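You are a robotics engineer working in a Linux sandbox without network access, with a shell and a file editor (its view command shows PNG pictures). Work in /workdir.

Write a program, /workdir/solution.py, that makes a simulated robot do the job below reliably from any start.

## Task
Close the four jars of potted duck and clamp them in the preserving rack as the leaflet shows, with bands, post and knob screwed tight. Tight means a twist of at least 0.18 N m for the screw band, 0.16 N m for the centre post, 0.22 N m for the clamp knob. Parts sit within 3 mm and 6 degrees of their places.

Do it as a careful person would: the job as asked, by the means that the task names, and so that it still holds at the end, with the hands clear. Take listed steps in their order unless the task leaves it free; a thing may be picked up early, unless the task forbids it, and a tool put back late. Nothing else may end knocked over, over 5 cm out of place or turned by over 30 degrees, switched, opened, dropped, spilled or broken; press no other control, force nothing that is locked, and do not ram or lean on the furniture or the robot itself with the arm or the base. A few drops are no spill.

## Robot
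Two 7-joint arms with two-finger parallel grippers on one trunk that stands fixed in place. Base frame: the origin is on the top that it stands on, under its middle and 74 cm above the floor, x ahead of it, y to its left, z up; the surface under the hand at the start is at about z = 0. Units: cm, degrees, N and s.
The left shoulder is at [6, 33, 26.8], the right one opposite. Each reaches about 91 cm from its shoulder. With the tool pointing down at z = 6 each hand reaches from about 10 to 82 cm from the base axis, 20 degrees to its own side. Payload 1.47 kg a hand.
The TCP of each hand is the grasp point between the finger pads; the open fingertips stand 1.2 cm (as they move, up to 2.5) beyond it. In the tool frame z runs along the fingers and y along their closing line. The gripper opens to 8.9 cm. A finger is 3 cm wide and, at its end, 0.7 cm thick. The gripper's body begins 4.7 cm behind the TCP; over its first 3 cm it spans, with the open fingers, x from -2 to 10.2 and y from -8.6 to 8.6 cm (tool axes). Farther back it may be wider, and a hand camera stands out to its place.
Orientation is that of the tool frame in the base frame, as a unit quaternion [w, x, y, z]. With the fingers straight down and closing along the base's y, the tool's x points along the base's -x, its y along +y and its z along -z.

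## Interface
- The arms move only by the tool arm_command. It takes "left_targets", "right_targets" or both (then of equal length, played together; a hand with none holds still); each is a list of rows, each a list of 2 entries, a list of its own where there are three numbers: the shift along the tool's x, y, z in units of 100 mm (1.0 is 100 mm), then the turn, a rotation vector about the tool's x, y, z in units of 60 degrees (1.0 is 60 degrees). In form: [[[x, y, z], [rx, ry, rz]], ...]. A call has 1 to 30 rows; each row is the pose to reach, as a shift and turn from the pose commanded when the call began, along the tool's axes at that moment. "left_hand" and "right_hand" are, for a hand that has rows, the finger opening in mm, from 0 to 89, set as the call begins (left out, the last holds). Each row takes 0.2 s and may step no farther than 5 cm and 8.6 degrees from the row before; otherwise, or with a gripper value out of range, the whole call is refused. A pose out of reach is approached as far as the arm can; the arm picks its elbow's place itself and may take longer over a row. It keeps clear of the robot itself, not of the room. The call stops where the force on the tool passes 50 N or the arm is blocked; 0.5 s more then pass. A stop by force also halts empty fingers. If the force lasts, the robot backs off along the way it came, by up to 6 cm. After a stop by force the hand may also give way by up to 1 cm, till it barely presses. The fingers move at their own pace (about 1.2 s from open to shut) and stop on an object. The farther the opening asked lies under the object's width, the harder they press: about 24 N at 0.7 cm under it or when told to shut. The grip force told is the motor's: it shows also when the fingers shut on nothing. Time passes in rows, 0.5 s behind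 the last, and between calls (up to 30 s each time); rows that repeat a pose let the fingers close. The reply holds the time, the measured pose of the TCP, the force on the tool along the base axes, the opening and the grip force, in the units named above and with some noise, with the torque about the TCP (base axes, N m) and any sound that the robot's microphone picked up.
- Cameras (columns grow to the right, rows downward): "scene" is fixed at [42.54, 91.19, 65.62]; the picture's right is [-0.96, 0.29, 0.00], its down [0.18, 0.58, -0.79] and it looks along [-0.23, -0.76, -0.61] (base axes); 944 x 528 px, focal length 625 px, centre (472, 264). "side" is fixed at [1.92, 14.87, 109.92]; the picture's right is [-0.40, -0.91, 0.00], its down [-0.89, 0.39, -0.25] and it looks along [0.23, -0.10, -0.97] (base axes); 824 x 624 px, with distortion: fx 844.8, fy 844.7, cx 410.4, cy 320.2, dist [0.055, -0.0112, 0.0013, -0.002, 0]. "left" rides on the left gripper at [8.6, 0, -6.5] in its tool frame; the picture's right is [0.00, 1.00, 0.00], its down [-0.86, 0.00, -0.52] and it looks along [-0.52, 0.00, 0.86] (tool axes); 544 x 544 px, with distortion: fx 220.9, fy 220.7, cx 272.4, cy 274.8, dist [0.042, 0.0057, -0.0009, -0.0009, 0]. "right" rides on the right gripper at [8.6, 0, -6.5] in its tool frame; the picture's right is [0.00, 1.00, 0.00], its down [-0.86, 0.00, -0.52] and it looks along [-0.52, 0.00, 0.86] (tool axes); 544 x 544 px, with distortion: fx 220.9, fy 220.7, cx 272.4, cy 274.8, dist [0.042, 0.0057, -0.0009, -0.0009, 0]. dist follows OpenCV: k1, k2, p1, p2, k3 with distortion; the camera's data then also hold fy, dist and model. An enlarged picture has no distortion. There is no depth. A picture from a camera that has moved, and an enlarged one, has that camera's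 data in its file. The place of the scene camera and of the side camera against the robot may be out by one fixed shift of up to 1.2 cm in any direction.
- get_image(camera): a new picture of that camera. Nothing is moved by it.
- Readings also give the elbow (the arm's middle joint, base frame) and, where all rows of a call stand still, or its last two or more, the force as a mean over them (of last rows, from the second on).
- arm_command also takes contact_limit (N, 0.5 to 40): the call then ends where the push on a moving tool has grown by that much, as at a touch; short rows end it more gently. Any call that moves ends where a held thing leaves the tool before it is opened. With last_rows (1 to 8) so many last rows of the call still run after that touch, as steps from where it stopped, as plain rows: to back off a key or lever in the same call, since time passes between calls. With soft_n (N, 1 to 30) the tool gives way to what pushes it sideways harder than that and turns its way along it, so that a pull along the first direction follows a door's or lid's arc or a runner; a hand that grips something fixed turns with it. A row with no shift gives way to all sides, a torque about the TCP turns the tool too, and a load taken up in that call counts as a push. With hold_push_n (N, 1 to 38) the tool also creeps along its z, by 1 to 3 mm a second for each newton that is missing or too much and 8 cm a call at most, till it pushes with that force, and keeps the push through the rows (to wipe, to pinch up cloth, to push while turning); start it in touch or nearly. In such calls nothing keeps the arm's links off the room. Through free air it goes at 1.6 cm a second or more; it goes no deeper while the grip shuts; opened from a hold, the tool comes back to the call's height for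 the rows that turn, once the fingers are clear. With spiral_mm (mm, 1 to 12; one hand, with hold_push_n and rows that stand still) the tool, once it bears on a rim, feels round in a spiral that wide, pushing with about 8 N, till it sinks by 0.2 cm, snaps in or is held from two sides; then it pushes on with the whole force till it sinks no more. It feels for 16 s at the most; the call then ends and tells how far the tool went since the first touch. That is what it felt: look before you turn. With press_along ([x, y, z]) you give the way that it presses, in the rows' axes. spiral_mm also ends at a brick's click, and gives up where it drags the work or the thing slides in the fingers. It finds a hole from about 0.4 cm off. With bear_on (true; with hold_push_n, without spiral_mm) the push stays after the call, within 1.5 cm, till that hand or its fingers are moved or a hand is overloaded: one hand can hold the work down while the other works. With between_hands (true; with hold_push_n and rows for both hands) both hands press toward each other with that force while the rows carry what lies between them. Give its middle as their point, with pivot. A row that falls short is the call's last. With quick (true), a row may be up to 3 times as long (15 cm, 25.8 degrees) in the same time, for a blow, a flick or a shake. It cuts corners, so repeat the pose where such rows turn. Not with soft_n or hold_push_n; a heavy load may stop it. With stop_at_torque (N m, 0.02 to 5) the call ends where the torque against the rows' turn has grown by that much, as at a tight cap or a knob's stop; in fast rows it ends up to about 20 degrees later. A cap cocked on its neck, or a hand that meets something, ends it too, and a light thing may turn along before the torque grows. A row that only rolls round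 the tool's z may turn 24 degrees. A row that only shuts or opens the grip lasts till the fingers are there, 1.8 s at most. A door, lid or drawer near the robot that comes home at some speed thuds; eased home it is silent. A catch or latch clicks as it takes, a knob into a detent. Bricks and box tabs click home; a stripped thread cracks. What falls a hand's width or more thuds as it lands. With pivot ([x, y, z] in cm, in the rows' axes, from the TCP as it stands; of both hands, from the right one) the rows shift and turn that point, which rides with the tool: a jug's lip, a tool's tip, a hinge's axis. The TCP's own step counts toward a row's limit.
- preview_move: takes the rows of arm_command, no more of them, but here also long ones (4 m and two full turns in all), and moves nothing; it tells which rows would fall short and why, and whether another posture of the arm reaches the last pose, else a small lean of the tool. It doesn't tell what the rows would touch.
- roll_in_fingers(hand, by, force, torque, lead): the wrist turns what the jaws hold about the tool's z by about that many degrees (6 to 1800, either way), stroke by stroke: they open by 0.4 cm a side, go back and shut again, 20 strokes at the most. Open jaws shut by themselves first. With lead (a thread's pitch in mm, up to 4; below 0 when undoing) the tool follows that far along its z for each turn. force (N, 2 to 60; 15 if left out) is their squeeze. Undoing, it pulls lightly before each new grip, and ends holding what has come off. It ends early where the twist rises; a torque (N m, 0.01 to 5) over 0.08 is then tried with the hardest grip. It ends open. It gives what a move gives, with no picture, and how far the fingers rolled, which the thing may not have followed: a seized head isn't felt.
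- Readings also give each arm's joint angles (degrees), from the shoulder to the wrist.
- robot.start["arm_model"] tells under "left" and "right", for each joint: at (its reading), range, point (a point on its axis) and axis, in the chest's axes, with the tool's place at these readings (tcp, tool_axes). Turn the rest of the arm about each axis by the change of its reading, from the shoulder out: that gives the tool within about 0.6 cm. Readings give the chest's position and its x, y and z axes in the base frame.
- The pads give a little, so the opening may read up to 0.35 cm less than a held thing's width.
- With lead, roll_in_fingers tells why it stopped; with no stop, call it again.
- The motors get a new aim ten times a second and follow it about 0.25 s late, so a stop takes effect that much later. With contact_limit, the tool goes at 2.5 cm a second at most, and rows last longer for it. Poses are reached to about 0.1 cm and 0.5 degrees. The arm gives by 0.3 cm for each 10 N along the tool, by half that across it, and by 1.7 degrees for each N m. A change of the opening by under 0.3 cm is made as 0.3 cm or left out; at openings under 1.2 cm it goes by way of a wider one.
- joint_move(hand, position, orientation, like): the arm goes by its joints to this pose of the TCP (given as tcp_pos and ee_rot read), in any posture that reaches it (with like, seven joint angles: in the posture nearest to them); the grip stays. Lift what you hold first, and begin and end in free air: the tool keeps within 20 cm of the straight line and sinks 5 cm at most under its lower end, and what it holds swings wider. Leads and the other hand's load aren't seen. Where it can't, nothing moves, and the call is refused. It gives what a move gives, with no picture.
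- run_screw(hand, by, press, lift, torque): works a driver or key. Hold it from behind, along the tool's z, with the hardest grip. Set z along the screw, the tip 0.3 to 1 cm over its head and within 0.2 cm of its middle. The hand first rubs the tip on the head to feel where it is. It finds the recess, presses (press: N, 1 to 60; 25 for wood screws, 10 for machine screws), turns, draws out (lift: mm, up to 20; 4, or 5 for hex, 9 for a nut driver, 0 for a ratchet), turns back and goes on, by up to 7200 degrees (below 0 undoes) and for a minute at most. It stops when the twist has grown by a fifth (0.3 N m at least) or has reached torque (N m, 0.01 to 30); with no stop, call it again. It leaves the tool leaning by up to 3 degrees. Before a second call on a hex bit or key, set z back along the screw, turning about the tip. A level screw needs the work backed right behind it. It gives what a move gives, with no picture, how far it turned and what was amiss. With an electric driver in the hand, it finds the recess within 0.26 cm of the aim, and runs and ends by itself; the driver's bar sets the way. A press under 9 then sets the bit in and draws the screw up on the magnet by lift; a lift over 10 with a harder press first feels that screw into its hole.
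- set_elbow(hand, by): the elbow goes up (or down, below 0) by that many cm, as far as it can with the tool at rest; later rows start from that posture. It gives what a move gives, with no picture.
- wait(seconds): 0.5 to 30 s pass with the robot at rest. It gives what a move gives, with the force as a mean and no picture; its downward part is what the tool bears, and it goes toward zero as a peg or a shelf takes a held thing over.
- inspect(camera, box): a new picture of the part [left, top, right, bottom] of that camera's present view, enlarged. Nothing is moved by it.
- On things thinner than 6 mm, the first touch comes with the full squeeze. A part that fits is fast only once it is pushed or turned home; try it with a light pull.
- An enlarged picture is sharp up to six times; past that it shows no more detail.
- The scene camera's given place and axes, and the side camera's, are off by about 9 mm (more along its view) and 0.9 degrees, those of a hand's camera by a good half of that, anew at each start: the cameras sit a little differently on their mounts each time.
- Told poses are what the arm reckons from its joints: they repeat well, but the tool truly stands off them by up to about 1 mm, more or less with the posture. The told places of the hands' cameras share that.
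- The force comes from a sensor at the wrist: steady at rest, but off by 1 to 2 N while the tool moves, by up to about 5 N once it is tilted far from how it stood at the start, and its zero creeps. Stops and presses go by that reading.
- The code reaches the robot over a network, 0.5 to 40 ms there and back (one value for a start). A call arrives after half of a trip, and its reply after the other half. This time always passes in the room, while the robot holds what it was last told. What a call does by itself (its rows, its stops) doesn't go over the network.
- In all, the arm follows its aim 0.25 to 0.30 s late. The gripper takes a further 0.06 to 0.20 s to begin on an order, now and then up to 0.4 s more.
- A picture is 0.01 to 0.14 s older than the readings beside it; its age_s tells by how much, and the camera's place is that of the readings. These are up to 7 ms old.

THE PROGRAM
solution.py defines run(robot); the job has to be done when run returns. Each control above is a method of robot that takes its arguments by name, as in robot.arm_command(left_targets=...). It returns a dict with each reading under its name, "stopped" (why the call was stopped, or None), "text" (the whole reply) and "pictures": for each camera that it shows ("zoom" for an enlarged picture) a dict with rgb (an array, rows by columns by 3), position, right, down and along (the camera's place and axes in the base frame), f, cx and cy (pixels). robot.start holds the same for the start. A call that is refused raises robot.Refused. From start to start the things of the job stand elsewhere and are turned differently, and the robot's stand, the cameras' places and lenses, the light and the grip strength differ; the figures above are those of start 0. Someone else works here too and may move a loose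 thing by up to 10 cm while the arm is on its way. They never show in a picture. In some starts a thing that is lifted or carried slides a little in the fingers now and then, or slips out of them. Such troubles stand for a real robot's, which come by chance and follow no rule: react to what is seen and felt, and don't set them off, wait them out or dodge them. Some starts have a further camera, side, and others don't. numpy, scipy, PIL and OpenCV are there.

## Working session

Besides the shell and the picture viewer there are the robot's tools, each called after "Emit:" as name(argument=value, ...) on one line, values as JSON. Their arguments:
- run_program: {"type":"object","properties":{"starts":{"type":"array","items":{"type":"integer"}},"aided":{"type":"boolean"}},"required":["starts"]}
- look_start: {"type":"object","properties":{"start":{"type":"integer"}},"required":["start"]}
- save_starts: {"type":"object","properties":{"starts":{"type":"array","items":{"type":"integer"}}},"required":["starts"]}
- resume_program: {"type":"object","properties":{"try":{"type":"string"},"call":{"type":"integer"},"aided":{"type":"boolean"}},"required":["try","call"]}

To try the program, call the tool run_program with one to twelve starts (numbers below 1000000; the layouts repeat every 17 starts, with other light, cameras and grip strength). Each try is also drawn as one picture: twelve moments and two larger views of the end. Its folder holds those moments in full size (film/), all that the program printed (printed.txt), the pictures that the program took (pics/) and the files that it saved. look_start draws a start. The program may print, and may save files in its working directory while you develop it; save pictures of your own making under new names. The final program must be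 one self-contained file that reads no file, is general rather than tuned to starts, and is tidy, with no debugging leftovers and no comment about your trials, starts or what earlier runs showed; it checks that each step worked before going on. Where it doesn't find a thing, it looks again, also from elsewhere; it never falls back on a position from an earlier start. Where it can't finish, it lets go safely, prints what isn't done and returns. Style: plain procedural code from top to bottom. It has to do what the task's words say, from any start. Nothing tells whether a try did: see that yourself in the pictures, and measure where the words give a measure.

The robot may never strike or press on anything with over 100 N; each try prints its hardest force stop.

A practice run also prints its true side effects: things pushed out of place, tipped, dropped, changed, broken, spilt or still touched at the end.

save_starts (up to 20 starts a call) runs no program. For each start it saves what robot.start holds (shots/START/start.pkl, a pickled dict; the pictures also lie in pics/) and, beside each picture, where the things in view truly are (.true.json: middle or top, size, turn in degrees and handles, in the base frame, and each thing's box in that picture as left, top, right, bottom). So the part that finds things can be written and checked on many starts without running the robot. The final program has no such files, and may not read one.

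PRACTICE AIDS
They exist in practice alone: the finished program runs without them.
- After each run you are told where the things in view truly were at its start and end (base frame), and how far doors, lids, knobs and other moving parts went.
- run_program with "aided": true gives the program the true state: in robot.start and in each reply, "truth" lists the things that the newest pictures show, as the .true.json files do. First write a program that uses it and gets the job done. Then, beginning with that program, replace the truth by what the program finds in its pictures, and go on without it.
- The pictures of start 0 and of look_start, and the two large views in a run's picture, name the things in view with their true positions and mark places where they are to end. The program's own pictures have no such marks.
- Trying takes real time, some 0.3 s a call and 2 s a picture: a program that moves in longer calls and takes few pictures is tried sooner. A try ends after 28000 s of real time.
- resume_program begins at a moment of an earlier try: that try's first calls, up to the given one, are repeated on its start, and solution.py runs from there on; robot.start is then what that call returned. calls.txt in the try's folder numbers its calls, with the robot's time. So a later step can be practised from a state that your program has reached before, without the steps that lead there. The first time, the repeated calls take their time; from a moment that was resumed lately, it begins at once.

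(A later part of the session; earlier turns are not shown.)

```bash
cd /workdir; ls; ls dev; wc -l dev/main.py dev/trace.py; cat build.sh; sed -n 1,420p dev/main.py
```

```text
build.sh
dev
montage.py
pics
runs
shots
solution.py
start0
v
base.py
cal0.py
cal1.py
k2.py
kin.py
kin2.py
kin3.py
m_left0.npy
main.py
main_017.py
main_v1.py
meas.py
mounts.pkl
see.py
slides.py
t_cal.py
t_fit.py
t_geo.py
t_near.py
t_plan.py
t_ref.py
t_sur.py
t_sur2.py
t_tight.py
trace.py
x1.py
 1171 dev/main.py
   89 dev/trace.py
 1260 total
#!/bin/sh
cd /workdir && cat dev/main.py dev/trace.py > solution.py && python3 -c "import ast;ast.parse(open('solution.py').read())" && echo built
"""Closes four jars of potted duck and clamps them in the preserving rack.

Lengths are in cm and angles in degrees. A pose is a 4 x 4 matrix; a part's own frame has its
origin in the middle of its underside and z along its axis.
"""
import cv2
import numpy as np
from numpy.linalg import inv, norm
from scipy.optimize import least_squares
from scipy.spatial.transform import Rotation

X, Y, Z = 0, 1, 2
OTHER = {"left": "right", "right": "left"}
SIDE = {"left": 1, "right": -1}

# The arms.
SHOULDER = {"left": np.array([6.0, 33.0, 26.8]), "right": np.array([6.0, -33.0, 26.8])}
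JOINT_SIGN = {"left": np.array([-1, 1, -1, 1, -1, 1, -1]), "right": np.ones(7)}
JOINT_LOW = np.array([-171, -80, -171, 30, -171, -90, -170])
JOINT_HIGH = np.array([171, 114, 171, 177, 171, 174, 170])
UPPER_ARM = np.array([5.25, 0, 29.3])
FOREARM = np.array([-7.75, 0, 34.25])
WRIST = np.array([-7.6, 0, 24.7])
FLANGE = np.diag([-1.0, -1.0, 1.0])
HOVER = 22
BLOCKED = 100

# The rack.
PLATE = 0.66
RINGS = [(4.3, 4.3), (-4.3, 4.3), (-4.3, -4.3), (4.3, -4.3)]
HOLES = [(1.4 * i, 1.4 * j) for i in range(-6, 7) for j in range(-6, 7) if 1.2 < np.hypot(i, j) < 6.4]
CROSS_ARM = np.array([(0.3, 1.8), (4.88, 6.37), (6.37, 4.88), (1.8, 0.3)])
CROSS_EDGES = [[(*start * flip, 0.33), (*end * flip, 0.33)] for start, end in zip(CROSS_ARM, CROSS_ARM[1:])
               for flip in ((1, 1), (1, -1), (-1, 1), (-1, -1))]

# How things look. circles: (x, y, radius, height); walls: (radius, low, high) of cylinders whose
# sides show; opaque: (x, y, inner radius, outer radius, low, high) of tubes that hide edges;
# face: (radius, height) of a ring on the top face, where the colour is taken.
LOOKS = {
    "rack": dict(
        circles=[(0, 0, 9.75, PLATE)] + [(x, y, r, 2.06) for x, y in RINGS for r in (2.86, 2.98)]
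        + [(x, y, 0.17, PLATE) for x, y in HOLES],
        opaque=[(x, y, 2.69, 2.98, PLATE, 2) for x, y in RINGS], face=(9.3, PLATE)),
    "leaflet": dict(
        lines=[[(0, -21.4, 0.2), (0, 21.4, 0.2)]] + [[(0, y, 0.2), (6, y, 9)] for y in (-21.4, 0, 21.4)],
        face=(0, 0)),
    "cross": dict(
        circles=[(0, 0, 0.33, 1.8), (0, 0, 1.68, 1.75)], lines=CROSS_EDGES,
        opaque=[(0, 0, -1, 1.68, 0, 1.75)], face=(1.0, 1.8)),
    "knob": dict(
        circles=[(0, 0, 0.32, 2.1), (0, 0, 1.85, 2.1), (0, 0, 1.87, 0.7)],
        opaque=[(0, 0, -1, 1.85, 0.7, 2.1)], face=(1.1, 2.1)),
    "band": dict(
        circles=[(0, 0, 1.576, 2.1), (0, 0, 2.548, 2.04), (0, 0, 2.55, 0.08)], walls=[(2.545, 0, 2)],
        opaque=[(0, 0, 1.58, 2.5, 1.8, 2.04), (0, 0, 2.25, 2.54, 0, 2)], face=(2.05, 2.1)),
    "jar": dict(
        circles=[(0, 0, 1.92, 6.2), (0, 0, 1.94, 7.2), (0, 0, 2.245, 7.2), (0, 0, 2.245, 5.8),
                 (0, 0, 2.45, 4.92), (0, 0, 2.6, 0.15)], walls=[(2.59, 0.3, 5.2)],
        opaque=[(0, 0, -1, 2.44, 0, 4.92), (0, 0, -1, 2.24, 4.92, 5.8), (0, 0, -1, 1.92, 5.8, 6.2)],
        face=(1.2, 6.2)),
    "lid": dict(
        circles=[(0, 0, 2.217, 1.25), (0, 0, 2.235, 0.8), (0, 0, 1.868, 0.8), (0, 0, 1.75, 0),
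                 (0, 0, 2.25, 0.64)],
        opaque=[(0, 0, 1.8, 2.25, 0, 0.78)], face=(1.0, 1.3)),
    "post": dict(
        circles=[(0, 0, 1.21, 8), (0, 0, 0.2, 11), (0, 0, 0.29, 8), (0, 0, 1.245, 5.1), (0, 0, 0.91, 1.45),
                 (0, 0, 0.9, 0)], walls=[(0.9, 0, 5.1), (1.245, 5.1, 8), (0.29, 8, 11)],
        opaque=[(0, 0, -1, 0.9, 0, 5.1), (0, 0, -1, 1.22, 5.1, 8), (0, 0, -1, 0.29, 8, 10.9)], face=(0.8, 8)),
}

# How parts are handled. body: (radius, low, high) of the cylinders that they fill; width and at: the width
# and the height at which they are gripped; bite: how far the fingertips reach past that; slant: the steepest
# grip; entry and rest: how far over its final place a part first meets its seat, and how far over it it
# rests before it is screwed; tight: the twist asked for (N m); sure: the score that a picture has to give.
PARTS = {
    "rack": dict(count=1, body=[(9.8, 0, 0.7), (9.1, 0, 2.1)], sure=0.45),
    "post": dict(count=1, body=[(1.25, 0, 8), (0.3, 8, 11)], width=2.5, at=6.4, bite=1.2, slant=60,
                 entry=1.45, rest=0.4, tight=0.16, sure=0.55),
    "jar": dict(count=4, body=[(2.6, 0, 7.2)], width=5.2, at=4.4, bite=1, slant=60, entry=1.45, rest=0, sure=0.5),
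    "lid": dict(count=4, body=[(2.25, 0, 1.3)], width=4.5, at=1, bite=0.25, slant=30, entry=0.65, rest=0, sure=0.55),
    "band": dict(count=4, body=[(2.55, 0, 2.1)], width=5.1, at=1.3, bite=0.6, slant=30,
                 entry=1.85, rest=0.55, tight=0.18, sure=0.65),
    "cross": dict(count=1, body=[(8, 0, 0.5), (1.7, 0, 1.8)], width=3.4, at=1.2, bite=0.5, slant=20,
                  entry=2.9, rest=0, sure=0.6),
    "knob": dict(count=1, body=[(1.9, 0, 2.1)], width=3.8, at=1.4, bite=0.6, slant=30,
                 entry=1.1, rest=0.7, tight=0.22, sure=0.6),
    "leaflet": dict(count=1, body=[], sure=0.55),
}
PITCHES = (0, 10, -10, 20, -20, 30, -30, 45, -45, 60, -60)
STROKE = 30
DIRECTIONS = 12

rig = {}
things = []


# ---------------------------------------------------------------- poses

def spin(axis, degrees):
    """Rotation matrices about a coordinate axis."""
    angle = np.radians(degrees)
    i, j = (axis + 1) % 3, (axis + 2) % 3
    matrix = np.zeros(np.shape(angle) + (3, 3))
    matrix[..., axis, axis] = 1
    matrix[..., i, i] = matrix[..., j, j] = np.cos(angle)
    matrix[..., j, i] = np.sin(angle)
    matrix[..., i, j] = -np.sin(angle)
    return matrix


def frame(position=(0, 0, 0), rotation=np.eye(3)):
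    position = np.asarray(position, float)
    pose = np.zeros(np.broadcast_shapes(position.shape[:-1], rotation.shape[:-2]) + (4, 4))
    pose[..., :3, :3], pose[..., :3, 3], pose[..., 3, 3] = rotation, position, 1
    return pose


def up(distance):
    return frame([0, 0, distance])


def turned(degrees, axis=Z):
    return frame(rotation=spin(axis, degrees))


def pointing(position, yaw, pitch=0):
    """A tool pose with the fingers down, the camera toward yaw and the fingers swung that way by pitch."""
    return frame(position, spin(Z, yaw) @ spin(X, 180) @ spin(Y, pitch))


def nudge(steps):
    """Poses from shifts and rotation vectors."""
    steps = np.asarray(steps, float)
    return frame(steps[..., :3], Rotation.from_rotvec(steps[..., 3:], degrees=True).as_matrix())


def carry(pose, points):
    return points @ np.swapaxes(pose[..., :3, :3], -1, -2) + pose[..., None, :3, 3]


def lean(pose):
    """The angle between a pose's z and the vertical."""
    return np.degrees(np.arccos(np.clip(pose[..., Z, Z], -1, 1)))


def bearing(origin, target):
    return np.degrees(np.arctan2(target[Y] - origin[Y], target[X] - origin[X]))


def upright(pose):
    return frame(pose[:3, 3], spin(Z, bearing((0, 0), pose[:3, X])))


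def top(thing):
    return carry(thing["pose"], np.array([[0, 0, LOOKS[thing["kind"]]["face"][1]]]))[0]


# ---------------------------------------------------------------- the arms' geometry

def forward(hand, joints):
    """The tool's pose and the balls (x, y, z, radius) that fill the arm, from its joint angles."""
    joints = np.asarray(joints) * JOINT_SIGN[hand]
    links = [spin(Z, joints[..., 0])]
    for k in range(1, 7):
        links.append(links[-1] @ spin(Y if k % 2 else Z, joints[..., k]))
    elbow = SHOULDER[hand] + links[2] @ UPPER_ARM
    wrist = elbow + links[3] @ FOREARM
    centres = [elbow, SHOULDER[hand] + links[2] @ [0, 0, 21], wrist, wrist + links[5] @ [-7.6, 0, 3]]
    centres += [elbow + links[3] @ [-7.75, 0, length] for length in (5, 12, 19, 26)]
    centres = np.stack(centres, -2)
    radii = np.broadcast_to([7, 6, 6, 4.8, 5, 5, 5, 5.5], centres.shape[:-1])
    return frame(wrist + links[5] @ WRIST, links[6] @ FLANGE), np.concatenate([centres, radii[..., None]], -1)


def postures(hand, pose):
    """All the joint angles, in steps of the last joint, that bring the tool to a pose."""
    q7 = np.tile(np.arange(-170, 170, 1.5), 4)
    wrist_branch, shoulder_branch = np.repeat([[1, 1, -1, -1], [1, -1, 1, -1]], len(q7) // 4, axis=1)
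    link6 = pose[:3, :3] @ FLANGE @ spin(Z, -q7)
    span = pose[:3, 3] - link6 @ WRIST - SHOULDER[hand]
    upper, fore = norm(UPPER_ARM), norm(FOREARM)
    straight = np.arccos(UPPER_ARM @ FOREARM / (upper * fore))
    with np.errstate(invalid="ignore"):
        q4 = np.degrees(straight + np.arccos(((span ** 2).sum(1) - upper ** 2 - fore ** 2) / (2 * upper * fore)))
        span4 = spin(Y, -q4) @ UPPER_ARM + FOREARM
        span6 = np.einsum("nji,nj->ni", link6, span)
        sin5 = -span6[:, Y] / span4[:, X]
        cos5 = wrist_branch * np.sqrt(1 - sin5 ** 2)
    q5 = np.degrees(np.arctan2(sin5, cos5))
    q6 = np.degrees(np.arctan2(span4[:, X] * cos5, span4[:, Z]) - np.arctan2(span6[:, X], span6[:, Z]))
    q6 = (q6 + 180) % 360 - 180
    link3 = link6 @ spin(Y, -q6) @ spin(Z, -q5) @ spin(Y, -q4)
    q2 = shoulder_branch * np.degrees(np.arccos(np.clip(link3[:, Z, Z], -1, 1)))
    q1 = np.degrees(np.arctan2(shoulder_branch * link3[:, Y, Z], shoulder_branch * link3[:, X, Z]))
    q3 = np.degrees(np.arctan2(shoulder_branch * link3[:, Z, Y], -shoulder_branch * link3[:, Z, X]))
    joints = np.stack([q1, q2, q3, q4, q5, q6, q7], 1) * JOINT_SIGN[hand]
    return joints[((joints > JOINT_LOW) & (joints < JOINT_HIGH)).all(1)]


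def finger_length(gap):
    """How far the fingertips stand beyond the TCP at an opening."""
    return np.sqrt(5.5 ** 2 - (gap / 2 - 0.9) ** 2) - 3.0


def gripper(gap):
    """The balls that fill the gripper, in the tool's frame."""
    half, tip = gap / 2, finger_length(gap)
    finger = [(x, half + 0.35, tip - 0.4, 0.4) for x in (-1.1, 0, 1.1)]
    finger += [(x, half + out, tip - back, out) for x in (-0.85, 0.85) for out, back in ((0.55, 1.6), (0.7, 3))]
    finger += [(0, half + 1.4, tip - 4.3, 1.1), (0, half + 2.2, -3.8, 1.2), (0, half + 3, -5.6, 1.4),
               (0, 4.6, -7.5, 1.7), (0, 2.5, -6.6, 2.2), (0, 1.5, -9.5, 3.1), (-3.6, 0.8, -9.2, 1.7)]
    body = [(0, 0, -6.6, 2.2), (0, 0, -13, 3.9), (0, 0, -17, 4.2), (8.6, 0, -6.7, 1.8), (6, 0, -8.5, 1.2)]
    return np.array(finger + [(x, -y, z, r) for x, y, z, r in finger] + body)


def placed(poses, balls):
    """Balls carried to each of the poses."""
    centres = carry(poses, balls[:, :3])
    return np.concatenate([centres, np.broadcast_to(balls[:, 3:], centres.shape[:-1] + (1,))], -1)


# ---------------------------------------------------------------- keeping clear

def obstacles(hand, skip=(), other_joints=None):
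    """What an arm must keep clear of, as poses and sizes (half x, half y, radius, low, high, rounding)."""
    blocks = [(frame(), (200, 200, 0, -9, 0, 0)), (frame([78, 0, 0]), (10, 200, 0, 0, 200, 0)),
              (frame(), (0, 0, 2.2, 0, 150, 0)), (frame(), (0, 0, 5, 0, 10, 0)),
              (frame([-2.5, 0, 0]), (10.5, 3, 0, 9.5, 14, 0))]
    for shoulder in SHOULDER.values():
        base = frame([*shoulder[:2], 0])
        blocks += [(base, (0, 0, 6.4, 0, 2, 0)), (base, (0, 0, 5, 0, 20, 0)), (base, (0, 0, 7.5, 20, 34, 0))]
    for thing in things:
        if thing["kind"] == "leaflet":
            blocks.append((thing["pose"] @ turned(34, Y) @ frame([5, 0, 0]), (5, 21.5, 0, 0, 31, 0)))
        elif not any(thing is skipped for skipped in skip):
            blocks += [(thing["pose"], (0, 0, *body, 0)) for body in PARTS[thing["kind"]]["body"]]
    other_tool, other_arm = forward(OTHER[hand], rig["parked"][OTHER[hand]] if other_joints is None else other_joints)
    other_arm = np.r_[other_arm, [(other_arm[1] + np.r_[SHOULDER[OTHER[hand]], 7]) / 2]] + (0, 0, 0, 1.5)
    for ball in np.r_[other_arm, placed(other_tool, gripper(5.2))]:
        blocks.append((frame(ball[:3]), (0, 0, 0, 0, 0, ball[3])))
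    return inv(np.array([pose for pose, _ in blocks])), np.array([size for _, size in blocks], float)


def crowding(balls, around, margin):
    """A cost for each set of balls that grows as they come within the margin of obstacles."""
    frames, sizes = around
    sets = len(balls)
    balls = balls.reshape(-1, 4)
    local, sizes = carry(frames, balls[:, :3]), sizes[:, None]
    flat = norm(np.maximum(np.abs(local[..., :2]) - sizes[..., :2], 0), axis=-1) - sizes[..., 2]
    tall = np.maximum(sizes[..., 3] - local[..., Z], local[..., Z] - sizes[..., 4])
    room = np.hypot(np.maximum(flat, 0), np.maximum(tall, 0)) - sizes[..., 5] - balls[:, 3]
    room = room.reshape(len(frames), sets, -1).min(2)
    return 4 * (np.clip(1 - room / margin, 0, 2) ** 2).max(0) + (np.clip(1 - room / margin, 0, 2) ** 2).sum(0) \
        + BLOCKED * (room.min(0) < -0.1)


def strain(hand, joints, around):
    """A cost for each posture: low with the elbow up, the joints off their limits and the arm in the clear."""
    poses, balls = forward(hand, joints)
    slack = np.minimum(joints - JOINT_LOW, JOINT_HIGH - joints)
    aside = joints[:, 0] * JOINT_SIGN[hand][0] - bearing(SHOULDER[hand], poses[0, :3, 3])
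    return (0.015 * (np.abs(joints[:, 2]) + np.abs(joints[:, 4]) + np.abs(aside)) + 3 * (joints[:, 5] < 10)
            + 3 * (np.clip(1 - slack / 18, 0, 1) ** 2).sum(1) + crowding(balls, around, 5))


def hovering(pose):
    raised = pose.copy()
    raised[..., Z, 3] = np.maximum(pose[..., Z, 3], HOVER)
    return raised


def best_way(hand, ways, gap, around, bias=0, roll=0, limit=BLOCKED):
    """Chooses among ways, each a list of tool poses from a hover inward.

    Returns the cost, the index of the way and the joint angles along it. With roll, the last joint has
    to be able to turn that far clockwise.
    """
    ways = np.asarray(ways)
    costs = bias + crowding(placed(ways, gripper(gap)), around, 2)
    best = (limit, None, None)
    for index in np.argsort(costs):
        if costs[index] >= best[0]:
            break
        inner, outer = postures(hand, ways[index, -1]), postures(hand, ways[index, 0])
        inner = inner[np.abs(inner[:, 6] + JOINT_SIGN[hand][6] * roll) < JOINT_HIGH[6] - 10 * (roll > 0)]
        if len(inner) and len(outer):
            apart = norm(inner[:, None] - outer, axis=2)
            outer = outer[apart.argmin(1)]
            total = costs[index] + strain(hand, inner, around) + 0.5 * strain(hand, outer, around) \
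                + BLOCKED * (apart.min(1) > 90)
            k = total.argmin()
            if total[k] < best[0]:
                best = (total[k], index, (outer[k], inner[k]))
    return best


def route(hand, target):
    """The postures to pass on the way to a target posture."""
    start = np.array(rig["now"][hand + "_joint angles"])
    around = obstacles(hand, other_joints=rig["now"][OTHER[hand] + "_joint angles"])
    balls = gripper(rig["now"][hand + "_finger_gap"])
    if rig["held"][hand]:
        part, grip = rig["held"][hand]
        load = [(0, 0, height, radius) for radius, low, high in PARTS[part["kind"]]["body"] for height in (low, high)]
        balls = np.concatenate([balls, placed(inv(grip), np.array(load))])
    halfway = forward(hand, (start + target) / 2)[0]
    middle = forward(hand, np.array([start, target]))[0][:, :3, 3].mean(0)
    routes = [[start, target]]
    for x, z in ((middle[X], middle[Z] + 3), (middle[X] + 8, middle[Z] + 3), (36, 30), (30, 38)):
        options = postures(hand, frame([x, middle[Y], z], halfway[:3, :3]))
        if len(options):
            routes.append([start, options[norm(options - (start + target) / 2, axis=1).argmin()], target])
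    costs = []
    for stops in routes:
        poses, arm = forward(hand, np.linspace(stops[:-1], stops[1:], 13))
        tips = poses[..., :3, 3]
        bulge = norm(tips - np.linspace(tips[0], tips[-1], 13), axis=-1).max()
        costs.append(len(stops) + 20 * (bulge > 17) + crowding(arm[None], around, 4)[0]
                     + crowding(placed(poses, balls)[None], around, 4)[0])
    return routes[int(np.argmin(costs))][1:]


# ---------------------------------------------------------------- moving

def order(control, **arguments):
    """Calls one of the robot's moving controls and returns why it stopped, if it did."""
    rig["now"] = getattr(rig["robot"], control)(**arguments)
    return rig["now"]["stopped"]


def tool(hand):
    w, x, y, z = rig["now"][hand + "_ee_rot"]
    return frame(rig["now"][hand + "_tcp_pos"], Rotation.from_quat([x, y, z, w]).as_matrix())


def steer(hand, steps, **options):
    """Moves the tool through steps, each a shift and a rotation vector from its present aim."""
    rows = [[(step[:3] / 10).tolist(), (step[3:] / 60).tolist()] for step in np.asarray(steps, float)]
    return order("arm_command", **{hand + "_targets": rows}, **options)


def as_step(pose):
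    return np.r_[pose[:3, 3], Rotation.from_matrix(pose[:3, :3]).as_rotvec(degrees=True)]


def glide(hand, goal, pace=3.5, **options):
    """Moves the tool to a pose in a straight line."""
    step = as_step(inv(tool(hand)) @ goal)
    count = int(min(max(norm(step[:3]) / pace, norm(step[3:]) / 7), 29)) + 1
    return steer(hand, np.linspace(0, 1, count + 1)[1:, None] * step, **options)


def set_gap(hand, gap):
    """Drives the fingers to an opening and returns the one that they reach."""
    steer(hand, np.zeros((1, 6)), **{hand + "_hand": round(10 * gap, 1)})
    return rig["now"][hand + "_finger_gap"]


def rise(hand):
    if tool(hand)[Z, 3] < HOVER - 2:
        glide(hand, hovering(tool(hand)))


def travel(hand, joints):
    """Takes an arm through free air to a posture; tells whether it got there."""
    rise(hand)
    if np.abs(joints - rig["now"][hand + "_joint angles"]).max() < 4:
        return True
    for stop in route(hand, joints):
        pose = forward(hand, stop)[0]
        x, y, z, w = Rotation.from_matrix(pose[:3, :3]).as_quat().tolist()
        try:
            order("joint_move", hand=hand, position=pose[:3, 3].tolist(), orientation=[w, x, y, z], like=stop.tolist())
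        except rig["robot"].Refused:
            continue
    return norm(as_step(inv(tool(hand)) @ pose)) < 3


def park(hand):
    return travel(hand, rig["parked"][hand])


def bring(hand, joints):
    """Parks the other arm and takes this one to a posture."""
    park(OTHER[hand])
    return travel(hand, joints)


def rest_posture(hand, pose):
    options = postures(hand, pose)
    return options[strain(hand, options, (inv(frame())[None], np.zeros((1, 6)))).argmin()]


# ---------------------------------------------------------------- pictures

def camera_pose(shot):
    return frame(shot["position"], np.stack([shot["right"], shot["down"], shot["along"]], 1))


def edge_distances(rgb):
    """For each direction of an edge, how far each pixel is from an edge that runs that way."""
    soft = cv2.GaussianBlur(np.sqrt(rgb.astype(np.float32) + 10), (0, 0), 1.3)
    across, down = cv2.Sobel(soft, -1, 1, 0), cv2.Sobel(soft, -1, 0, 1)
    channel = np.argmax(across ** 2 + down ** 2, 2)[..., None]
    across, down = (200 * np.take_along_axis(slope, channel, 2)[..., 0] for slope in (across, down))
    floor = np.clip(2 * np.median(np.hypot(across, down)), 50, 120)
    edges = cv2.Canny(across.astype(np.int16), down.astype(np.int16), floor, 2 * floor, L2gradient=True) > 0
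    direction = np.arctan2(across, -down) / np.pi * DIRECTIONS
    distances = np.zeros((DIRECTIONS,) + edges.shape, np.float16)
    for k in range(DIRECTIONS):
        alike = np.abs((direction - k + DIRECTIONS / 2) % DIRECTIONS - DIRECTIONS / 2) < 1.1
        distances[k] = np.minimum(cv2.distanceTransform((~(edges & alike)).astype(np.uint8), cv2.DIST_L2, 5), 250)
    return distances


def as_view(hand, shot):
    told = camera_pose(shot)
    return dict(pose=told @ rig["mount"][hand], tool=told @ inv(rig["lens"][hand]), rgb=shot["rgb"], f=shot["f"],
                centre=np.array([shot["cx"], shot["cy"]]), distances=edge_distances(shot["rgb"]))
```

```bash
cd /workdir; sed -n 420,800p dev/main.py
```

```text
                centre=np.array([shot["cx"], shot["cy"]]), distances=edge_distances(shot["rgb"]))


def enlarged(hand, box):
    return rig["robot"].inspect(camera=hand, box=[int(edge) for edge in box])["pictures"]["zoom"]


def wide_view(hand):
    """One sharp picture of all that a hand's camera sees beyond the fingers, joined from six."""
    focal, centre, rgb = 640, 820, np.zeros((1060, 1640, 3), np.uint8)
    for left in (0, 177, 354):
        for upper in (0, 160):
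            shot = enlarged(hand, (left, upper, left + 190, upper + 190))
            scale = focal / shot["f"]
            shift = centre - scale * np.array([shot["cx"], shot["cy"]]) + (scale - 1) / 2
            cv2.warpAffine(shot["rgb"], np.c_[scale * np.eye(2), shift], rgb.shape[1::-1], rgb,
                           borderMode=cv2.BORDER_TRANSPARENT)
    return as_view(hand, dict(shot, rgb=rgb, f=focal, cx=centre, cy=centre))


def close_view(hand, kind, pose, margin=1.5):
    """An enlarged picture of the place where a thing is thought to be."""
    camera = rig["robot"].start["pictures"][hand]
    corners = [(x * (radius + margin), y * (radius + margin), height) for radius, low, high in PARTS[kind]["body"]
               for height in (low, high) for x, y in ((1, 0), (-1, 0), (0, 1), (0, -1))]
    seen = carry(inv(tool(hand) @ rig["lens"][hand] @ rig["mount"][hand]) @ pose, np.array(corners))
    rays = seen[:, :2] / np.maximum(seen[:, 2:], 1)
    at = rays * (1 + 0.045 * np.minimum((rays ** 2).sum(1, keepdims=True), 2)) * camera["f"] + (camera["cx"], camera["cy"])
    size = camera["rgb"].shape[0]
    half = np.clip(np.ptp(at, axis=0).max() / 2, 46, size / 2)
    middle = np.clip((at.min(0) + at.max(0)) / 2, half, size - half)
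    return as_view(hand, enlarged(hand, np.r_[middle - half, middle + half]))


def pixels(view, poses, points):
    seen = carry((inv(view["pose"]) @ poses).astype(np.float32), points.astype(np.float32))
    return seen[..., :2] / np.maximum(seen[..., 2:], 0.1) * np.float32(view["f"]) + view["centre"].astype(np.float32)


def outline(looks, eye):
    """Points and tangents of the edges that show to an eye in the thing's frame."""
    points, tangents = [], []
    for x, y, radius, height in looks.get("circles", []):
        angles = np.linspace(0, 2 * np.pi, int(min(4 + 16 * radius, 44)), endpoint=False) + 0.7 * height
        points.append(np.stack([x + radius * np.cos(angles), y + radius * np.sin(angles), 0 * angles + height], 1))
        tangents.append(np.stack([-np.sin(angles), np.cos(angles), 0 * angles], 1))
    lines = list(looks.get("lines", []))
    for radius, low, high in looks.get("walls", []):
        if norm(eye[:2]) > 1.5 * radius:
            for angle in np.arctan2(eye[Y], eye[X]) + np.array([-1, 1]) * np.arccos(radius / norm(eye[:2])):
                lines.append([(radius * np.cos(angle), radius * np.sin(angle), height) for height in (low, high)])
    for start, end in np.array(lines):
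        points.append(np.linspace(start, end, int(min(3 + 2.5 * norm(end - start), 42)))[1:-1])
        tangents.append(np.tile((end - start) / norm(end - start), (len(points[-1]), 1)))
    points, tangents = np.concatenate(points), np.concatenate(tangents)
    rays, shown = eye - points + 1e-6, np.ones(len(points), bool)
    for x, y, inner, outer, low, high in looks.get("opaque", []):
        reach = (np.linspace(low + 0.02, high - 0.02, 24)[:, None] - points[:, Z]) / rays[:, Z]
        radius = norm(points[:, :2] + reach[..., None] * rays[:, :2] - (x, y), axis=2)
        shown &= ~((reach > 0) & (reach < 1) & (radius > inner + 0.03) & (radius < outer - 0.03)).any(0)
    return points[shown], tangents[shown]


def support(view, poses, edges, slack):
    """For each pose, the share of an outline that lies on edges of the picture, within slack pixels."""
    points, tangents = edges
    at = pixels(view, poses, points)
    run = pixels(view, poses, points + 0.05 * tangents) - at
    direction = np.rint(np.arctan2(run[..., 1], run[..., 0]) / np.pi * DIRECTIONS).astype(int) % DIRECTIONS
    height, width = view["rgb"].shape[:2]
    column, row = np.clip(at[..., 0], 0, width - 1).astype(int), np.clip(at[..., 1], 0, height - 1).astype(int)
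    inside = (column > 0) & (column < width - 1) & (row > 0) & (row < height - 1)
    return (inside / (1 + (view["distances"][direction, row, column].astype(np.float32) / slack) ** 2)).mean(-1)


def fit(view, kind, pose, spread, tries=3, rounds=28):
    """The pose near a guess at which a thing's outline suits the picture best, and how well it does.

    spread tells how uncertain the guess is, as shifts of its top face and turns about it.
    """
    spread = np.maximum(spread, 1e-4)
    pivot = up(LOOKS[kind]["face"][1])
    scale = view["f"] / max((inv(view["pose"]) @ pose @ pivot)[Z, 3], 5)
    random = np.random.default_rng(0)
    results = []
    for attempt in range(tries):
        mean, cover, found = np.zeros(6), np.diag(spread ** 2), pose
        if attempt % 3 == 1:
            cover[3:5, 3:5] *= 0.01
        coarse = max(spread[X] * scale * (0.2 if attempt % 3 == 2 else 0.5), 2)
        for k, slack in enumerate(np.geomspace(coarse, 1.5, rounds)):
            if k % 7 == 0:
                edges = outline(LOOKS[kind], (inv(found) @ view["pose"])[:3, 3])
            steps = random.multivariate_normal(mean, cover, 240, check_valid="ignore")
            scores = support(view, pose @ pivot @ nudge(steps) @ inv(pivot), edges, slack)
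            scores -= 0.005 * ((steps / spread) ** 2).sum(1)
            best = steps[np.argsort(-scores)[:30]]
            cover = 0.3 * cover + 0.7 * (best - mean).T @ (best - mean) / len(best)
            mean = best.mean(0)
            found = pose @ pivot @ nudge(mean) @ inv(pivot)
        results.append((float(support(view, found, edges, 2)) - 0.005 * ((mean / spread) ** 2).sum(), attempt, found))
    score, _, found = max(results)
    return found, score


def colour_suits(view, kind, poses):
    """Whether the top face at each pose has the colour of that kind of thing."""
    radius, height = LOOKS[kind]["face"]
    ring = carry(turned(np.arange(0, 360, 45)), np.array([[radius, 0, height]]))[:, 0]
    at = pixels(view, poses, np.r_[ring, [[0, 0, height]]])
    at = np.clip(at, 0, np.array(view["rgb"].shape[1::-1]) - 1).astype(int)
    samples = view["rgb"][at[..., 1], at[..., 0]] + 1.0
    red, green, blue = np.moveaxis(np.median(samples[..., :-1, :], -2), -1, 0)
    middle = samples[..., -1, :].sum(-1) / (red + green + blue)
    grey = (green > 0.8 * red) & (green < 1.2 * red) & (blue > 0.75 * green)
    return {"jar": (green > 0.75 * red) & (blue < 0.86 * green) & (blue > 0.25 * green),
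            "lid": (green > 0.9 * red) & (blue > 0.76 * green) & (green > 80),
            "band": (blue < 0.45 * green) | ((red > 235) & (middle < 0.8)),
            "knob": (green < 0.5 * red) | ((red > 200) & (green < 0.85 * red) & (blue > 0.85 * green)),
            "post": grey, "cross": grey}.get(kind, red > 0)


def doubt(kind, shift, tilt):
    tilt = min(tilt, 1) if kind in ("rack", "leaflet") else tilt
    return [shift, shift, shift, tilt, tilt, 3 * (kind in ("rack", "cross", "leaflet"))]


def refit(view, kind, pose, shift):
    """Fits a thing that may be tilted, starting both from a guess and from that guess set level."""
    face = up(LOOKS[kind]["face"][1])
    guesses = (pose, upright(pose @ face) @ inv(face))
    return max((fit(view, kind, guess, doubt(kind, shift, 10)) for guess in guesses), key=lambda each: each[1])


def candidates(view, kind):
    """Poses at which a thing of a kind may be standing in a wide view, each with its score."""
    looks = LOOKS[kind]
    height = looks["face"][1]
    keyed = kind in ("rack", "cross")
    level = 0 if kind in ("rack", "leaflet") else 0.45
    xs, ys = np.arange(42 if kind == "leaflet" else -9, 62, 0.35), np.arange(-52, 84, 0.35)
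    spots = np.stack(np.meshgrid(xs, ys, level, indexing="ij"), -1)[:, :, 0]
    at = pixels(view, up(height), spots)
    inside = ((at > 5) & (at < np.array(view["rgb"].shape[1::-1]) - 5)).all(2)
    rims = dict(circles=[circle for circle in looks["circles"] if circle[:2] == (0, 0)]) if keyed else looks
    edges = [each[::2] for each in outline(rims, np.array([0, 0, 50.0]))]
    slack = 0.25 * view["f"] / (view["pose"][Z, 3] - height)
    scores = np.zeros(inside.shape, np.float32)
    scores[inside] = np.concatenate([support(view, poses, edges, slack) * colour_suits(view, kind, poses)
                                     for poses in np.array_split(frame(spots[inside]), 30)])
    peaks = (scores == cv2.dilate(scores, np.ones((9, 9)))) & (scores > 0.35)
    found = []
    for spot in spots[peaks][np.argsort(-scores[peaks])[:PARTS[kind]["count"] + (8 if level else 0)]]:
        poses = frame(spot, spin(Z, np.arange(-45, 45, 3.0) if keyed else np.zeros(1)))
        pose = poses[support(view, poses, outline(looks, view["pose"][:3, 3] - spot), slack).argmax()]
        found.append(fit(view, kind, pose, doubt(kind, 0.6, 12), rounds=21))
    return sorted(found, key=lambda each: -each[1])


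# ---------------------------------------------------------------- finding things

def known(kind, fitted=False):
    return [thing for thing in things if thing["kind"] == kind and thing["fitted"] == fitted]


def forget(thing):
    things[:] = [each for each in things if each is not thing]


def covers(view, thing, point):
    """Whether a point lies, in a view, in front of or behind a thing."""
    ray = point - view["pose"][:3, 3]
    for radius, low, high in PARTS[thing["kind"]]["body"][-1:] if thing["kind"] == "cross" else PARTS[thing["kind"]]["body"]:
        axis = carry(thing["pose"], np.linspace([0, 0, low], [0, 0, high], 6)) - view["pose"][:3, 3]
        if norm(np.cross(axis, ray / norm(ray)), axis=1).min() < radius + 0.3:
            return True
    return False


def printed(point):
    """Whether a point lies on or behind the leaflet, whose drawings look like the parts."""
    spots = [inv(leaflet["pose"]) @ np.r_[point, 1] for leaflet in known("leaflet")]
    return any(spot[X] > -0.5 and abs(spot[Y]) < 22 for spot in spots)


def look_around(hand, kinds):
    """Enters the things of these kinds that a hand's camera sees from where it is."""
    wide = wide_view(hand)
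    for kind in kinds:
        for pose, score in candidates(wide, kind):
            thing = dict(kind=kind, pose=pose, score=score, fitted=False, tight=False, lost=False, failures=[])
            same = [each for each in things if each["kind"] == kind and norm(top(each) - top(thing)) < 3]
            hidden = kind != "rack" and any(covers(wide, each, top(thing)) for each in things
                                            if each["kind"] not in (kind, "rack") and each["score"] > score - 0.1)
            if score < 0.45 or hidden or any(each["fitted"] or each["score"] > 0.7 for each in same):
                continue
            if kind != "leaflet":
                if printed(top(thing)):
                    continue
                view = close_view(hand, kind, pose)
                thing["pose"], thing["score"] = refit(view, kind, pose, 0.4)
                if not colour_suits(view, kind, thing["pose"]) or abs(thing["pose"][Z, 3] - 0.5) > 2:
                    continue
            if thing["score"] > max([PARTS[kind]["sure"]] + [each["score"] for each in same]):
                for each in same:
                    forget(each)
                things.append(thing)
        spare = PARTS[kind]["count"] - len(known(kind, fitted=True))
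        for thing in sorted(known(kind), key=lambda each: -each["score"])[spare:]:
            forget(thing)


def lookouts():
    """Tool poses that overlook the table: first from above, then from lower down and aslant."""
    high = [(hand, pointing([23, y, 44], 0, 14)) for hand, y in (("left", 16), ("left", 58), ("right", 2), ("right", -20))]
    low = [(hand, pointing([x, y, 32], yaw * SIDE[hand], 5))
           for hand, x, y, yaw in (("left", 38, 30, 60), ("left", 32, 60, -40), ("right", 40, -18, 50), ("right", 22, -6, -20))]
    return high + low


def missing(kinds):
    return [kind for kind in kinds if len(known(kind)) + len(known(kind, fitted=True)) < PARTS[kind]["count"]]


def survey(kinds):
    """Looks from one place after another till all the things of these kinds are known."""
    for hand, pose in lookouts():
        if not missing(kinds):
            return
        if bring(hand, rest_posture(hand, pose)):
            look_around(hand, kinds)


def calibrate(hand, rack):
    """Finds how a hand's camera truly sits on its mount, from views of the rack all round the tool's axis."""
    around = obstacles(hand)
    heading = bearing(SHOULDER[hand], rack["pose"][:3, 3])
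    for pitch in (0, 20, 40):
        aim = pointing(rack["pose"][:3, 3], heading, pitch)
        poses = [aim @ turned(roll) @ frame([-aside, 0, -distance])
                 for roll, aside, distance in ((-135, 0, 17), (-45, 0, 22), (45, 0, 17), (135, 0, 22), (80, 6, 20))]
        plans = [best_way(hand, [[pose]], 8.9, around) for pose in poses]
        if all(cost < 15 for cost, _, _ in plans):
            break
    cameras, sights = [], []
    for _, _, joints in plans:
        if joints and bring(hand, joints[0]):
            view = close_view(hand, "rack", rack["pose"])
            pose, score = fit(view, "rack", rack["pose"], [0.7, 0.7, 0.7, 1.5, 1.5, 2], rounds=35)
            if score > 0.55:
                cameras.append(view["pose"] @ inv(rig["mount"][hand]))
                sights.append(inv(view["pose"]) @ pose)
    if len(sights) < 4:
        return False
    corners = np.array([(x, y, PLATE) for x in (-7, 7) for y in (-7, 7)])

    def errors(step):
        points = carry(np.array(cameras) @ nudge(step) @ np.array(sights), corners)
        return np.r_[(points - points.mean(0)).ravel(), (points[..., Z] - PLATE).ravel(), 0.04 * step]

    solution = least_squares(errors, np.zeros(6), loss="soft_l1", f_scale=0.05)
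    if np.abs(solution.fun).max() > 0.25:
        return False
    rig["mount"][hand] = nudge(solution.x)
    rack["pose"] = upright(cameras[0] @ rig["mount"][hand] @ sights[0])
    rack["pose"][Z, 3] = 0
    return True


def take_stock():
    """Calibrates both hand cameras on the rack and finds all the parts."""
    for hand in SIDE:
        for _ in range(3):
            survey(["rack"])
            if missing(["rack"]):
                raise RuntimeError("the rack is not to be seen")
            if calibrate(hand, known("rack")[0]):
                break
            forget(known("rack")[0])
        else:
            raise RuntimeError(f"the {hand} camera could not be calibrated")
    for hand, pose in lookouts()[:4]:
        if bring(hand, rest_posture(hand, pose)):
            look_around(hand, [kind for kind in LOOKS if kind != "rack"])
    survey(list(LOOKS))


# ---------------------------------------------------------------- taking hold

def grips(kind, pitch):
    """The tool poses, in a part's frame, that hold it at a pitch."""
    part = PARTS[kind]
    yaws = np.arange(0, 360, 90 if kind == "cross" else 15)
    return turned(yaws) @ pointing([0, 0, part["at"]], 0, pitch) @ up(part["bite"] - finger_length(part["width"]))


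def standoff(kind):
    """From a grip back to where the fingertips are clear of the part."""
    part = PARTS[kind]
    return up(part["at"] - part["bite"] - part["body"][-1][2] - 1.5)


def shunned(hand, thing, poses):
    """A cost for tool poses that are like those in which a hand has failed with a thing."""
    cost = np.zeros(len(poses))
    for failed in [pose for each, pose in thing["failures"] if each == hand]:
        angles = Rotation.from_matrix((inv(failed) @ poses)[:, :3, :3]).magnitude()
        cost += 1.5 + 5 * np.exp(-(angles / 0.6) ** 2)
    return cost


def fail(hand, thing, pose):
    thing["failures"].append((hand, pose))
    return False


def plan_hold(hand, thing, pitch, roll=0):
    """The best way for a hand to take hold of a thing at a pitch: its cost, the grip and the posture to start in."""
    kind = thing["kind"]
    holds = grips(kind, pitch)
    inner = thing["pose"] @ holds
    outer = inner @ standoff(kind)
    cost, index, joints = best_way(hand, np.stack([hovering(outer), outer, inner], 1), PARTS[kind]["width"] + 1.6,
                                   obstacles(hand, [thing]), 0.15 * abs(pitch) + shunned(hand, thing, inner), roll)
    return (cost, holds[index], joints[0]) if joints else (np.inf, None, None)


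def plan_release(hand, thing, grip, goal):
    """The best way to bring a held thing to a goal: its cost, the goal as turned for it and the posture to start in."""
    kind = thing["kind"]
    goals = goal @ turned(np.arange(0, 360, 90 if kind == "cross" else 15))
    ways = np.stack([hovering(goals @ grip), goals @ up(PARTS[kind]["entry"] + 1.5) @ grip, goals @ grip], 1)
    cost, index, joints = best_way(hand, ways, PARTS[kind]["width"] + 1.2, obstacles(hand, [thing]),
                                   shunned(hand, thing, ways[:, -1]))
    return (cost, goals[index], joints[0]) if joints else (np.inf, None, None)


def choose_hold(thing, goal=None, roll=0, hands=tuple(SIDE)):
    """The best hand, grip and starting posture for a thing that is to be carried to a goal, or turned by roll."""
    best = (np.inf, None)
    for pitch in PITCHES:
        for hand in hands:
            if abs(pitch) <= PARTS[thing["kind"]]["slant"] and 0.15 * abs(pitch) < best[0] - 3:
                cost, grip, joints = plan_hold(hand, thing, pitch, roll)
                if goal is not None and cost < best[0]:
                    cost += plan_release(hand, thing, grip, goal)[0]
                if cost < best[0]:
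                    best = (cost, (hand, grip, joints))
    return best


def sight(hand, thing, tilt=False):
    """Measures anew where a thing stands, from close by; tells whether it is there."""
    kind = thing["kind"]
    view = close_view(hand, kind, thing["pose"])
    if tilt:
        pose, score = refit(view, kind, thing["pose"], 0.3)
    elif thing["fitted"] or kind == "rack":
        pose, score = fit(view, kind, thing["pose"], np.multiply(doubt(kind, 0.3, 0), [1, 1, 0.1, 0, 0, 0.3]))
    else:
        pose, score = fit(view, kind, thing["pose"], doubt(kind, 0.5, 0))
    if score > PARTS[kind]["sure"] - 0.15:
        thing["pose"] = pose
    return score > PARTS[kind]["sure"] - 0.15


def apart(pose, other, distance, angle):
    """Whether two poses differ by more than a distance or an angle."""
    step = as_step(inv(pose) @ other)
    return norm(step[:3]) > distance or norm(step[3:]) > angle


def gripping(hand, kind):
    return -0.45 < rig["now"][hand + "_finger_gap"] - PARTS[kind]["width"] < 0.3


def close_in(hand, thing, grip):
    """Brings the open fingers from a hover round a thing, looking at it on the way; tells whether they got there."""
    kind, planned = thing["kind"], thing["pose"] @ grip
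    set_gap(hand, PARTS[kind]["width"] + 1.6)
    for near in (False, True):
```

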